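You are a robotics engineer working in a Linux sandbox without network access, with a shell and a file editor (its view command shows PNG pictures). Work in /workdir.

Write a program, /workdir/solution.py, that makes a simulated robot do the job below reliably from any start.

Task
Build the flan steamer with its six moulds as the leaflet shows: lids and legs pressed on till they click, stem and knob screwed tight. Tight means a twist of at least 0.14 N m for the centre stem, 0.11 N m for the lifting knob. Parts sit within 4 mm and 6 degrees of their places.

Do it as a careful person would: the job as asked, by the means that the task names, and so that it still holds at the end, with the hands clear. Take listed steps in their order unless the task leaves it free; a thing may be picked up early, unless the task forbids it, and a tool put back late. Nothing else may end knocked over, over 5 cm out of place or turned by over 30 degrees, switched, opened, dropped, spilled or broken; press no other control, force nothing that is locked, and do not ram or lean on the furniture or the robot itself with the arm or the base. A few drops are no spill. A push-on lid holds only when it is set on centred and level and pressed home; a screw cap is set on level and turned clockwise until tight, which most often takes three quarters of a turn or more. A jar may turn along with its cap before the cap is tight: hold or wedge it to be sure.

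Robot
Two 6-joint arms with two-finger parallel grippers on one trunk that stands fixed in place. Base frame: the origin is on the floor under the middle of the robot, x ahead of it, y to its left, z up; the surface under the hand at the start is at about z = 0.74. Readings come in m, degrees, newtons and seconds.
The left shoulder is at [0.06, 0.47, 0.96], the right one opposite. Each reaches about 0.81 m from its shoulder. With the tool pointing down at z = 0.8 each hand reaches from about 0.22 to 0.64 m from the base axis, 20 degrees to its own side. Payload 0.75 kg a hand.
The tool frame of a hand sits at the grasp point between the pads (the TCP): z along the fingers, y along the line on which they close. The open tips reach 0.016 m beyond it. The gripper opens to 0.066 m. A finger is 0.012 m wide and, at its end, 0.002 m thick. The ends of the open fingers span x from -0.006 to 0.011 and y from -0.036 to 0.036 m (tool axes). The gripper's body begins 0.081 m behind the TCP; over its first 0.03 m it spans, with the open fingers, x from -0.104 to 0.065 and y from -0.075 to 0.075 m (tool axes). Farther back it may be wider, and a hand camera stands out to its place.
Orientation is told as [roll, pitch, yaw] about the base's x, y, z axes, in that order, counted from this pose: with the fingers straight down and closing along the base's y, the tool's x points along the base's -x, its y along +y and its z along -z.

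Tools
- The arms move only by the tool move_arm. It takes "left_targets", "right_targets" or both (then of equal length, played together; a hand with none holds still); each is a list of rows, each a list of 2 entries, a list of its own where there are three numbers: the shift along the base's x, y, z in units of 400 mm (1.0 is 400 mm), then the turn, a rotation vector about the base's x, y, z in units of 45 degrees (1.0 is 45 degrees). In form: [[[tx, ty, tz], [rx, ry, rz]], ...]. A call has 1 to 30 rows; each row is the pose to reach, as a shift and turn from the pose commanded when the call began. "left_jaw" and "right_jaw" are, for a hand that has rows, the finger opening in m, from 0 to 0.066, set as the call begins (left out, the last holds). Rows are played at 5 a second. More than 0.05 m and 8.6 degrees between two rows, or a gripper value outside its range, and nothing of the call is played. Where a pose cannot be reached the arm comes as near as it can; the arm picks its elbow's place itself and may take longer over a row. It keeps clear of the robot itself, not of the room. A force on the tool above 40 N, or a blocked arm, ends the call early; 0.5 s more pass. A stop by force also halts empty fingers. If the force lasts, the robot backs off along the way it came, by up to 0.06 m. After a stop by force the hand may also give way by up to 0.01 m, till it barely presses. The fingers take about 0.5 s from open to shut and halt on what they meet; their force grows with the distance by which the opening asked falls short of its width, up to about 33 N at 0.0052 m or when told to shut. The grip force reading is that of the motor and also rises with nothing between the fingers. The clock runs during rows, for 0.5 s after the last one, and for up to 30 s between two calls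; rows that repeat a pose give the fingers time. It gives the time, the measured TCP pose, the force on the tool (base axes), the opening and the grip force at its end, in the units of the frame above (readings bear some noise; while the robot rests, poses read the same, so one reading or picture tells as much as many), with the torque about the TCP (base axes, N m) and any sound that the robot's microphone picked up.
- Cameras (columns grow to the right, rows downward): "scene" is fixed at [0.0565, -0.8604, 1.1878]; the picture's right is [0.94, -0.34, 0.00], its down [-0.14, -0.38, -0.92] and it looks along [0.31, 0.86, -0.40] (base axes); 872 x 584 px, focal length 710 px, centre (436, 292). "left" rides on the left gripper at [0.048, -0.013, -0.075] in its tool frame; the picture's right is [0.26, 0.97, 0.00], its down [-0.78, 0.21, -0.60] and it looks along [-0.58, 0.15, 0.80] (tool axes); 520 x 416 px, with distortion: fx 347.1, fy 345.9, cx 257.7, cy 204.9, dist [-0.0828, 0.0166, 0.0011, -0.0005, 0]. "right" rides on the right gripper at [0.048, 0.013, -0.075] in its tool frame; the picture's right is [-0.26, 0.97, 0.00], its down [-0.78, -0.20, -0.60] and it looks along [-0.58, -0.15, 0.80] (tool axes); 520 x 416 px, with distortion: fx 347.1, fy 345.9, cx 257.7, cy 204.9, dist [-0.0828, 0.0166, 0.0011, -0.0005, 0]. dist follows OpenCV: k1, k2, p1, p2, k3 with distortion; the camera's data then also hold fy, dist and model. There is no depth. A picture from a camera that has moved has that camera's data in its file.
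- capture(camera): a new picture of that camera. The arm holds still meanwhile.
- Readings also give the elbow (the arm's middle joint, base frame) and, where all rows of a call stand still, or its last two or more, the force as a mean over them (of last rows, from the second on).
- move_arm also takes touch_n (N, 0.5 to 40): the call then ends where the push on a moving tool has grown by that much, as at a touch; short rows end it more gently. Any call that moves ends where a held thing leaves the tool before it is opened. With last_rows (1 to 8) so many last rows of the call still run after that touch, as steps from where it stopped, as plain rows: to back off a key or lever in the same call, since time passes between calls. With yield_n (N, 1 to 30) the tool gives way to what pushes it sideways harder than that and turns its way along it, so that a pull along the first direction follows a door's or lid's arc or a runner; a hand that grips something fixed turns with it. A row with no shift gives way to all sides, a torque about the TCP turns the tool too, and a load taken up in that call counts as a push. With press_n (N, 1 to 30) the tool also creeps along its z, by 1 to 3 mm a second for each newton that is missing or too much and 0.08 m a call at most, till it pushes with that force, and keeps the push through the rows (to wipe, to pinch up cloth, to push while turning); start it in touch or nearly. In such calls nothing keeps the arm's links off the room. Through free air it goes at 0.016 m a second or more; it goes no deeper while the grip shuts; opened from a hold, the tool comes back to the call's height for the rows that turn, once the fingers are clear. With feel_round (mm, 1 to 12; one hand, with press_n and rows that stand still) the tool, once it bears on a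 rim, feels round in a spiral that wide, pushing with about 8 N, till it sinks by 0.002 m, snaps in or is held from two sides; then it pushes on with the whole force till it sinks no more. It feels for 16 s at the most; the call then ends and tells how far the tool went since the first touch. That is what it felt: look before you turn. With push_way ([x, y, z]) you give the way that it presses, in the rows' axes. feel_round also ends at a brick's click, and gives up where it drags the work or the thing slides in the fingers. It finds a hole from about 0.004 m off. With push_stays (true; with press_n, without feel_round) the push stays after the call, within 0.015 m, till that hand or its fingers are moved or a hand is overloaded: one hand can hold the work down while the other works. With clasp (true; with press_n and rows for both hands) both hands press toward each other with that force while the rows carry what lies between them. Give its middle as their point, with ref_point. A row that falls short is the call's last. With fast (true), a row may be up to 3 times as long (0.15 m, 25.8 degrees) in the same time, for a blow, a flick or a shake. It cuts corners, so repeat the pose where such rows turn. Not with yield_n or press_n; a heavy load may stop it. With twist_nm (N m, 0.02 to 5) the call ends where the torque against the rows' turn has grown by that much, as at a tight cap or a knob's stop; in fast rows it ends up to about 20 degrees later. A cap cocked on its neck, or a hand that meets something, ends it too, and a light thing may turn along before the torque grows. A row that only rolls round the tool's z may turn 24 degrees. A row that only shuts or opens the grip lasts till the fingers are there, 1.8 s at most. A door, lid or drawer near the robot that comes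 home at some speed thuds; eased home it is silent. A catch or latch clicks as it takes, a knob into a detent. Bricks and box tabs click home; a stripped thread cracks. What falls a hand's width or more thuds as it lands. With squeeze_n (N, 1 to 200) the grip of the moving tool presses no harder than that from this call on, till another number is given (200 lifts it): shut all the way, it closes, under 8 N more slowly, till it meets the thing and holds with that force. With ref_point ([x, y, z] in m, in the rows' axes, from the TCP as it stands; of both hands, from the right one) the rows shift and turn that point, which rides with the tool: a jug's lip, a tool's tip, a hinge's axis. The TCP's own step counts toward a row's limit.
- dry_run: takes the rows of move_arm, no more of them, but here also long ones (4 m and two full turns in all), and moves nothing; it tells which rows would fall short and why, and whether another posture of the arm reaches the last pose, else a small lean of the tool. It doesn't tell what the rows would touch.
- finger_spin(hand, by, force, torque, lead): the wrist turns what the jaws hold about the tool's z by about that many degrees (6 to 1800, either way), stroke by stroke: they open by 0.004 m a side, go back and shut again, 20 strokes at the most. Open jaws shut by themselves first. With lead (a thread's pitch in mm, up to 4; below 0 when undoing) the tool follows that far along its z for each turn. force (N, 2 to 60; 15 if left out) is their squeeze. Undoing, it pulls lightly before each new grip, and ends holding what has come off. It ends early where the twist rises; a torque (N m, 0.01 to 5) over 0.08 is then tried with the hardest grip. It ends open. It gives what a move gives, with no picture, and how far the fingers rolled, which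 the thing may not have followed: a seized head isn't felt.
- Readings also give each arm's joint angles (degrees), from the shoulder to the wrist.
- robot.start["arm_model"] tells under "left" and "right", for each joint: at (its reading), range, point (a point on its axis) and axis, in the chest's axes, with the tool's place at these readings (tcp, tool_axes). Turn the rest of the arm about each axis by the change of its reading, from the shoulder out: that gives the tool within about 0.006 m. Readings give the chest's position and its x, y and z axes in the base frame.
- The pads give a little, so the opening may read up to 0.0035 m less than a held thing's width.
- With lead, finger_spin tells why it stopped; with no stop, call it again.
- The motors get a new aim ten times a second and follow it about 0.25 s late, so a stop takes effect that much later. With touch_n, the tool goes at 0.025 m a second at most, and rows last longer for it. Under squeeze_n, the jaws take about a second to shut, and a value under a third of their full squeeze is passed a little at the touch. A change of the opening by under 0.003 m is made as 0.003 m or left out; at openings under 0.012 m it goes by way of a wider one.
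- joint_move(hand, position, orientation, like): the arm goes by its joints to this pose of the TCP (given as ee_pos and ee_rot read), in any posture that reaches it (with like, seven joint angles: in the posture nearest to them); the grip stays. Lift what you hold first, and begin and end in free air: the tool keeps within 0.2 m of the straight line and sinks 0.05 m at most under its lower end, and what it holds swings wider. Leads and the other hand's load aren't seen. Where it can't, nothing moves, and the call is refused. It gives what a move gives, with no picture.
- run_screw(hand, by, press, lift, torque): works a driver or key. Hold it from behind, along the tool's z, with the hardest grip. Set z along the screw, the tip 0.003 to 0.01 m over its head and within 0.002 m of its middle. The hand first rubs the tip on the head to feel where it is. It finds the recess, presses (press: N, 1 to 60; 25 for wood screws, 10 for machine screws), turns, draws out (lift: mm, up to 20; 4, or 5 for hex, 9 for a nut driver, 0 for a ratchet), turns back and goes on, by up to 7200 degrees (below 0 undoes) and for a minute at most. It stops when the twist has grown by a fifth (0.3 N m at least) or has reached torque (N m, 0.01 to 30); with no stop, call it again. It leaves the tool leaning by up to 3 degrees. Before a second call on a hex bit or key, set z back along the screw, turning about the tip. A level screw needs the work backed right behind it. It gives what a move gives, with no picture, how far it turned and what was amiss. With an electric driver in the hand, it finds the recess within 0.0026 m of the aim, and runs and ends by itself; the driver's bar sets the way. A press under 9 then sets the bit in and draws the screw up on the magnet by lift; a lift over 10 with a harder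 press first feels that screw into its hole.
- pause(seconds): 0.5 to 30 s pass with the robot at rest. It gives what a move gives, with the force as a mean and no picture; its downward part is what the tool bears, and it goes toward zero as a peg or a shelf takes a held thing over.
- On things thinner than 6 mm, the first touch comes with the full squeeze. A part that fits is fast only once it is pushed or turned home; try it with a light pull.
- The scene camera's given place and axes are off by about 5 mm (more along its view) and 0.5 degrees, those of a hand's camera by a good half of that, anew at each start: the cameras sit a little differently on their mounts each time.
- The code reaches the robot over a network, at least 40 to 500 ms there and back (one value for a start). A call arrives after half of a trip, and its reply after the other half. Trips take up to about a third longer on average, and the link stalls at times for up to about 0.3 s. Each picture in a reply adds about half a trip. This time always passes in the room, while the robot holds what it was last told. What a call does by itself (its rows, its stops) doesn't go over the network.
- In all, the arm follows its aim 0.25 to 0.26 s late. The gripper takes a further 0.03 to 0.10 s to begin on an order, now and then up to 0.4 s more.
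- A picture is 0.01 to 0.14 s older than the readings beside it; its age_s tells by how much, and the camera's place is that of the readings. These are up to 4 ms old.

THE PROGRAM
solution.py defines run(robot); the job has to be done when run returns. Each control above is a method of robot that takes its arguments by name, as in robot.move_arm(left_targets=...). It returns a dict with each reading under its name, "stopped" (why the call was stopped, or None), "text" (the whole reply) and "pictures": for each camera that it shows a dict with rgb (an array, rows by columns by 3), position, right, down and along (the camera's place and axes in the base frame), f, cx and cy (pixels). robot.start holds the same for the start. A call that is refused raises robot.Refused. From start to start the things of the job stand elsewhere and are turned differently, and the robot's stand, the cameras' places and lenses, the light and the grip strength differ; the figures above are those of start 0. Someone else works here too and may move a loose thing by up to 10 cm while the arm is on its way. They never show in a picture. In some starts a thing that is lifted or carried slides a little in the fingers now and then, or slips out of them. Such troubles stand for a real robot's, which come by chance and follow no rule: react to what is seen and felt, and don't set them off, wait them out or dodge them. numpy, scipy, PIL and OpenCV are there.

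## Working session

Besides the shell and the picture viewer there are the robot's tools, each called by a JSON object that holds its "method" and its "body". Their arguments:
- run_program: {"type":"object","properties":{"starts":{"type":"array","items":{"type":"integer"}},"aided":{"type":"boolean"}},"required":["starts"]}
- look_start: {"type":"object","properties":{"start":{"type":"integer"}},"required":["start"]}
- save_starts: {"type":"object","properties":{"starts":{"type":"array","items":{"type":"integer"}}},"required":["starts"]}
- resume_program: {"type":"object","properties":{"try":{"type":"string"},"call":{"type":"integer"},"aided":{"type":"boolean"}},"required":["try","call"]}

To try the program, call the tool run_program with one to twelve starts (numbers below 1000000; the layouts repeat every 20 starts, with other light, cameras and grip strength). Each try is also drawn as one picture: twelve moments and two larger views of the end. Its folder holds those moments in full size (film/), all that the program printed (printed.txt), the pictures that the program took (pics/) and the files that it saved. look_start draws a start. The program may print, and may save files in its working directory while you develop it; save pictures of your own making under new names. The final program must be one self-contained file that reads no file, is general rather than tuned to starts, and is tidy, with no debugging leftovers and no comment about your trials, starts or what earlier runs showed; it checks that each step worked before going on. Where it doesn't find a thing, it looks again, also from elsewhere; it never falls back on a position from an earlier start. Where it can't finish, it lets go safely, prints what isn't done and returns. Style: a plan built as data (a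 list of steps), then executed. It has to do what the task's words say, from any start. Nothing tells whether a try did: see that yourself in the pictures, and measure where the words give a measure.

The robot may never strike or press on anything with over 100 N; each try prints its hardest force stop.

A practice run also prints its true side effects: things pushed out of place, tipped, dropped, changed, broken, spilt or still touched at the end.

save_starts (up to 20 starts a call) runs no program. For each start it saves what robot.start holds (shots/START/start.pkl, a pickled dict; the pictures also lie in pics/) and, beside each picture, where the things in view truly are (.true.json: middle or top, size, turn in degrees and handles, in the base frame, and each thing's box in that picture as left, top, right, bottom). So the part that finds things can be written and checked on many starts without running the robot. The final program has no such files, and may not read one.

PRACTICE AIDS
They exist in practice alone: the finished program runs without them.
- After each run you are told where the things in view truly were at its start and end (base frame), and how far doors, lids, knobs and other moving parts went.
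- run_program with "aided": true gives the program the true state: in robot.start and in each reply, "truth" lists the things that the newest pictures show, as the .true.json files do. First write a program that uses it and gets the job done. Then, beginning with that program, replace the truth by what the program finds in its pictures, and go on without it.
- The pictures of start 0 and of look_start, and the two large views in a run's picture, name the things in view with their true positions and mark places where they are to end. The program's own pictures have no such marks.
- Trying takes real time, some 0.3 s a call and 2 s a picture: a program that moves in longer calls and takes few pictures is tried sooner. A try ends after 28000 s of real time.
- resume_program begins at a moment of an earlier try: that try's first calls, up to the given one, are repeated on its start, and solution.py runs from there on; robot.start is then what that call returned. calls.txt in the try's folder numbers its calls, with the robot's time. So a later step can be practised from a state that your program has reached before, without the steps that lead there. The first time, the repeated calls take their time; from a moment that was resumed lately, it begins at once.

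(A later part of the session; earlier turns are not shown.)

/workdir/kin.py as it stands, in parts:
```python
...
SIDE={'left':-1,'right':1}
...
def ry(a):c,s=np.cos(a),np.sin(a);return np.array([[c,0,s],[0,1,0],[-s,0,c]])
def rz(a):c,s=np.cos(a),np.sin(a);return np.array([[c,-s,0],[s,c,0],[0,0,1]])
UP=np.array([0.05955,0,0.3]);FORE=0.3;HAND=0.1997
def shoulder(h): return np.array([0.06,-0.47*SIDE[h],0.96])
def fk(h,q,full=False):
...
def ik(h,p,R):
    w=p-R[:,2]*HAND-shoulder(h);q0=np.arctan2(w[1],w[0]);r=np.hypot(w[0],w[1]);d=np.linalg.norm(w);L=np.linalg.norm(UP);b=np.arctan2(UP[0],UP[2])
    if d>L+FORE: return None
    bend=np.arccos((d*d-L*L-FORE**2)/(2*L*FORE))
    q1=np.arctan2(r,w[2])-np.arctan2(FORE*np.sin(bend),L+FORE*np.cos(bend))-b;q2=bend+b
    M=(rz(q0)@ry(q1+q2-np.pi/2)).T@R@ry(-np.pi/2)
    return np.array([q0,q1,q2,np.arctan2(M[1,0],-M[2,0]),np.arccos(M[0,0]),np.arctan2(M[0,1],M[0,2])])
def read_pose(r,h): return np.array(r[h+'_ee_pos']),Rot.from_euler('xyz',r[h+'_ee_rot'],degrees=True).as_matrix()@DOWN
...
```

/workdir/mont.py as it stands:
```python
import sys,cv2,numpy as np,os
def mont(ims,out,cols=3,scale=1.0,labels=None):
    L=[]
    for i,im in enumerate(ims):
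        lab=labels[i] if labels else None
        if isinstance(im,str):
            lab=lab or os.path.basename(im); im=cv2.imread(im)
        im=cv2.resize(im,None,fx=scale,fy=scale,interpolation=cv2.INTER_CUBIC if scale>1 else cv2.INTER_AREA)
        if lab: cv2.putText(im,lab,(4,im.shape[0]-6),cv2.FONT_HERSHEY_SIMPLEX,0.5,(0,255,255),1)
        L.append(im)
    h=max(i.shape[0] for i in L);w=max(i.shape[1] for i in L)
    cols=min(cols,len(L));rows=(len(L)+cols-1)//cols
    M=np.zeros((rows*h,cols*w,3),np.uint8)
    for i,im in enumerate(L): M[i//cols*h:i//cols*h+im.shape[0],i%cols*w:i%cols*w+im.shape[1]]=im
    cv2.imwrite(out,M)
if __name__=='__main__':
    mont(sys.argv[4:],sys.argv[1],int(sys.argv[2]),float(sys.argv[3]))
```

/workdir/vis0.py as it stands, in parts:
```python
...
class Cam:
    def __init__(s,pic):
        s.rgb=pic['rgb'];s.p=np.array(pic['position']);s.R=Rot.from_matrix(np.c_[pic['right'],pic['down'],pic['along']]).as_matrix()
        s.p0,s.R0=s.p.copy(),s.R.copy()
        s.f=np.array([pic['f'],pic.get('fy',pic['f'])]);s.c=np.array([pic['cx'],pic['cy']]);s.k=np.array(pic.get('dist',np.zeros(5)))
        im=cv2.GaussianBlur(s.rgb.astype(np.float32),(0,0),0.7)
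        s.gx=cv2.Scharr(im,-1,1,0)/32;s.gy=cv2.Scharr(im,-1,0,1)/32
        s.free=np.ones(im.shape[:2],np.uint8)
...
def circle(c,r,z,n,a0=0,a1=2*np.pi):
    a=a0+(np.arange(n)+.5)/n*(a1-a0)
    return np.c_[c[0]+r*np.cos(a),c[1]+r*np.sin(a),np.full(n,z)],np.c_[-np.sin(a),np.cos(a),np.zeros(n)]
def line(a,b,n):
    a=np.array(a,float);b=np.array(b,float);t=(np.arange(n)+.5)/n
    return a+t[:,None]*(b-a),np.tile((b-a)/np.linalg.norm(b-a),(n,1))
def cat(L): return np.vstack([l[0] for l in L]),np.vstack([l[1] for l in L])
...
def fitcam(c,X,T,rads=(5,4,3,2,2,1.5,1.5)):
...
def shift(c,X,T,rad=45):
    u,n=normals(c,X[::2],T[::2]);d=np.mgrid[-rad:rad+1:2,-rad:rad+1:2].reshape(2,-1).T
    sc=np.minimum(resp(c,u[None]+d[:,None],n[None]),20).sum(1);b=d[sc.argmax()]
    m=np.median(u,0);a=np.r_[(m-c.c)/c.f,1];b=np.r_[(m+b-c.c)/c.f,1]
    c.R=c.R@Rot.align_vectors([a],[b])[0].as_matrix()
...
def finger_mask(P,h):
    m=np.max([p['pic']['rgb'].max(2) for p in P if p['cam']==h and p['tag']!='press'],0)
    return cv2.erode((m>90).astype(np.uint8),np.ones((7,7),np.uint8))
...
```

View /workdir/tmp/m.png

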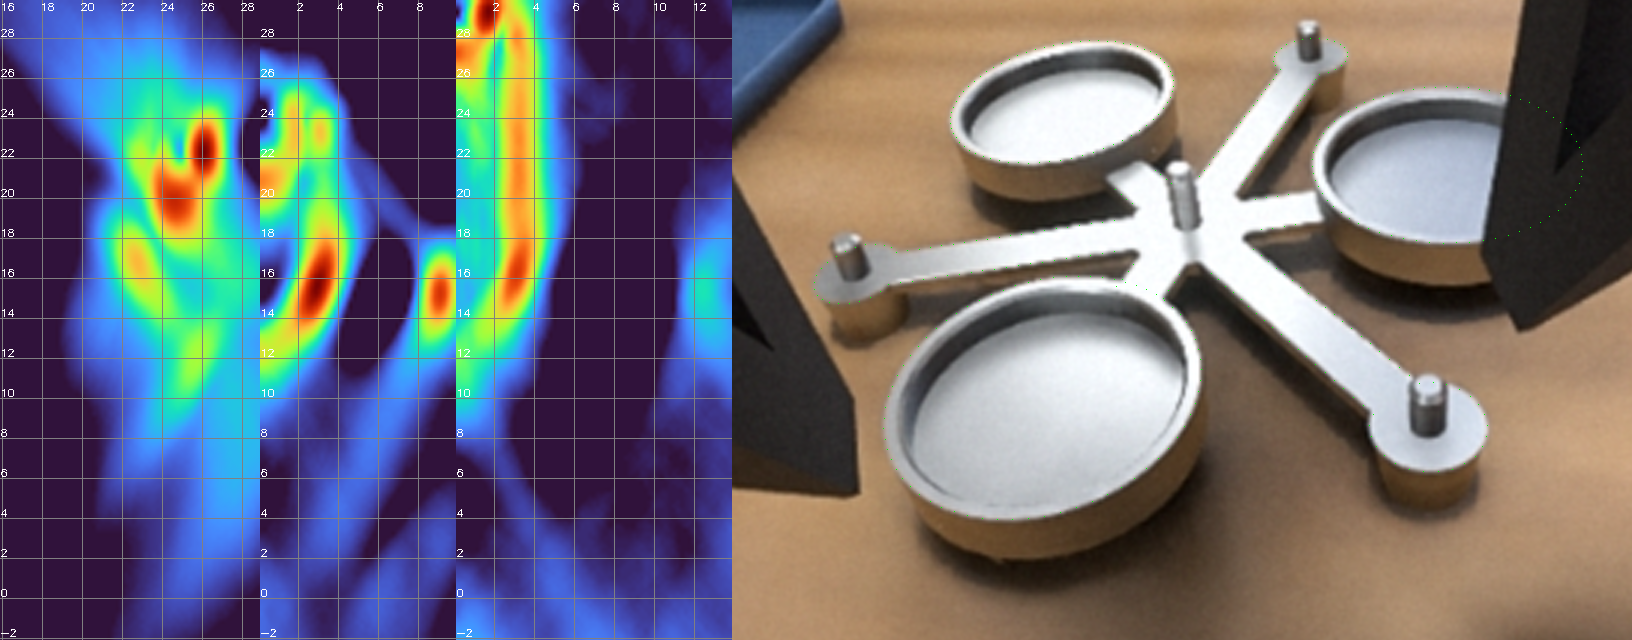

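```bash
cd /workdir
cat > g2.py <<'EOF'
from vis0 import *
from scipy.optimize import least_squares
np.set_printoptions(precision=2,suppress=True,linewidth=190)
P=pickle.load(open('runs/005_start0/pics.pkl','rb'));M={h:finger_mask(P,h) for h in SIDE}
O=np.array([0.423,-0.04,0.74]);R0=rz(np.radians(-12))
def base(g,c=None):
    L=[]
    for k in range(3):
        R=R0@rz(k*2*np.pi/3)
        l=[circle((-g['Rc'],0),g['ro'],g['zr'],70),circle((g['Rp'],0),g['re'],g['za'],20,-2.4,2.4)]
        for s in(-1,1): l+=[line((14,s*g['w'],g['za']),(58,s*g['w'],g['za']),20),line((-13,s*g['w'],g['za']),(-22,s*g['w'],g['za']),4)]
        L+=[(a@R.T/1000+O,b@R.T) for a,b in l]
    return cat(L)
g=dict(Rc=52,ro=26.05,zr=19.1,Rp=68,re=9,za=12,w=5)
X,T=base(g);C=[];rng=np.random.default_rng(0)
def errs(c,mount):
    h=c.h;p,R=read_pose(c.read,h);Rm=R.T@c.R0;pm=R.T@(c.p0-p)+mount[:3]
    Rt=c.R@Rm.T@Rot.from_rotvec(mount[3:]).as_matrix();pt=c.p-Rt@pm
    q=ik(h,p,R);J=fk(h,q,True)[2]
    return q,J,np.r_[pt-p,Rot.from_matrix(Rt@R.T).as_rotvec()],R
for i,p in enumerate(P):
    if p['tag']!='base':continue
    c=Cam(p['pic']);c.free=M[p['cam']];c.i=i;c.h=p['cam'];c.read=p['read']
    for k in range(10):
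        c.p=c.p0.copy();c.R=Rot.from_rotvec(np.radians([-2,-2,-1] if c.h=='right' else [2,0,-3])+rng.normal(size=3)*.01).as_matrix()@c.R0
        shift(c,X,T,30);s=fitcam(c,X,T)
        if s>.75:break
    C.append(c)
for h in SIDE:
    D=[c for c in C if c.h==h]
    for c in D:
        q,J,e,R=errs(c,np.zeros(6));com=R@[-0.01,0,0.1]
        tau=J[3:,3:].T@np.cross(com,[0,0,-1])
        dw=np.linalg.solve(J[3:,3:],e[3:])
        print(c.i,'q',np.degrees(q).round(),'tcp err',e[:3]*1000,'wrist',np.degrees(dw),'rest',(e[:3]-J[:3,3:]@dw)*1000,'tau',(tau*1000).round())
EOF
python3 g2.py
```

```text
40 q [-44.  49.  47. -12.  86.  63.] tcp err [-1.46  4.22  1.03] wrist [1.92 1.93 2.67] rest [-0.9  -5.18  2.14] tau [29.  1. -1.]
41 q [-44.  35.  77. -13.  61.  59.] tcp err [-2.2   3.19  0.14] wrist [1.6  2.06 3.14] rest [ 0.46 -4.9   1.88] tau [26. 15. -0.]
42 q [-56.  51.  39.   1.  94.  16.] tcp err [-0.38  3.29  3.99] wrist [1.7  1.57 2.58] rest [-2.2  -4.55  3.5 ] tau [ 1.  2. -0.]
43 q [-62.  42.  75.  12.  54. -15.] tcp err [-0.72  0.57  3.25] wrist [1.36 0.99 3.3 ] rest [-3.   -4.05  3.02] tau [-17.  25.   1.]
44 q [-61.  53.  47.   7.  79. -16.] tcp err [-0.88  1.71  4.69] wrist [1.6  1.29 2.83] rest [-3.56 -4.84  4.12] tau [-14.  11.   1.]
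45 q [-61.  31.  93.   6.  34. -32.] tcp err [-2.78 -0.47  0.78] wrist [0.85 1.09 4.02] rest [-2.85 -4.43  2.01] tau [-9. 44. -1.]
46 q [-62.  49.  47.   2.  80. -51.] tcp err [-0.08  1.2   3.73] wrist [1.7  1.33 2.74] rest [-3.1  -5.63  3.89] tau [-11.  14.  -0.]
47 q [-57.  53.  40.  -6.  82. -54.] tcp err [-0.86  1.34  2.77] wrist [1.74 1.51 2.73] rest [-2.98 -6.31  3.81] tau [ 2. 14. -1.]
6 q [ 60.  51.  48.  -8.  80. 103.] tcp err [-2.57  0.83  0.23] wrist [-3.58  0.84  2.48] rest [-11.81   9.25  -1.44] tau [23.  0.  1.]
7 q [58. 42. 62. -1. 77. 60.] tcp err [ 0.32 -2.17  0.07] wrist [-3.34  0.71  2.42] rest [-8.02  5.92 -0.15] tau [10.  4. -0.]
8 q [59. 30. 83. -3. 60. 55.] tcp err [ 0.23 -2.17 -0.  ] wrist [-3.12  0.6   2.32] rest [-6.91  4.27 -0.27] tau [12. 18.  1.]
9 q [57. 56. 40. -4. 93. 41.] tcp err [ 1.2  -1.53  1.46] wrist [-3.53  0.6   2.4 ] rest [-8.    6.76  0.16] tau [ 14. -10.  -2.]
10 q [ 57.  27. 101.  -8.  35.  36.] tcp err [-0.94 -0.45 -0.53] wrist [-2.94  0.44  2.16] rest [-5.5   3.61 -0.78] tau [10. 36.  1.]
11 q [ 55.  20. 109.  -1.  31.  24.] tcp err [-0.96 -1.37 -1.65] wrist [-2.66  0.55  1.96] rest [-3.83  2.8  -1.03] tau [ 4. 43.  1.]
12 q [ 61.  26.  90. -11.  57.  36.] tcp err [ 2.41 -1.13  1.2 ] wrist [-3.18  0.37  2.31] rest [-5.49  3.75 -0.26] tau [19. 19. -1.]
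13 q [51. 30. 96.  6. 35. 13.] tcp err [-1.54 -1.27 -2.02] wrist [-2.86  0.59  2.15] rest [-4.34  4.05 -0.86] tau [-3. 40.  2.]
14 q [ 52.  52.  52.  -3.  86. -13.] tcp err [ 4.13 -0.71  1.25] wrist [-3.55  0.42  2.43] rest [-4.83  7.84  0.29] tau [ 4. -7. -0.]
15 q [ 57.  34.  74. -11.  77. -15.] tcp err [5.48 0.54 2.7 ] wrist [-3.31  0.2   2.34] rest [-3.84  6.54  0.54] tau [15. -1. -2.]
16 q [ 48.  35.  83.   3.  54. -44.] tcp err [ 2.96 -0.09 -0.26] wrist [-2.95  0.25  2.25] rest [-2.46  6.27  0.19] tau [-9. 20. -1.]
17 q [ 46.  35.  73.  -0.  72. -60.] tcp err [4.48 0.75 0.46] wrist [-3.32  0.32  2.41] rest [-2.71  9.2   0.4 ] tau [-8.  4.  0.]
18 q [ 45.  47.  60.   4.  77. -74.] tcp err [ 4.15  1.17 -0.61] wrist [-3.33  0.36  2.45] rest [-2.75 10.23  0.04] tau [-16.  -5.   1.]
19 q [ 33.  38.  81.  23.  62. -96.] tcp err [ 1.9   0.03 -3.46] wrist [-3.08  0.81  2.37] rest [ 1.16  9.44 -0.38] tau [-38.  -6.   0.]
20 q [ 45.  38.  83.   5.  51. -77.] tcp err [ 2.39  2.02 -0.23] wrist [-3.15  0.46  2.4 ] rest [-2.24  9.34  0.57] tau [-14.  16.  -1.]
21 q [ 45.  50.  54.   3.  81. -85.] tcp err [ 4.07  2.09 -0.11] wrist [-3.4   0.4   2.46] rest [-3.14 11.43  0.28] tau [-14.  -8.   1.]
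```

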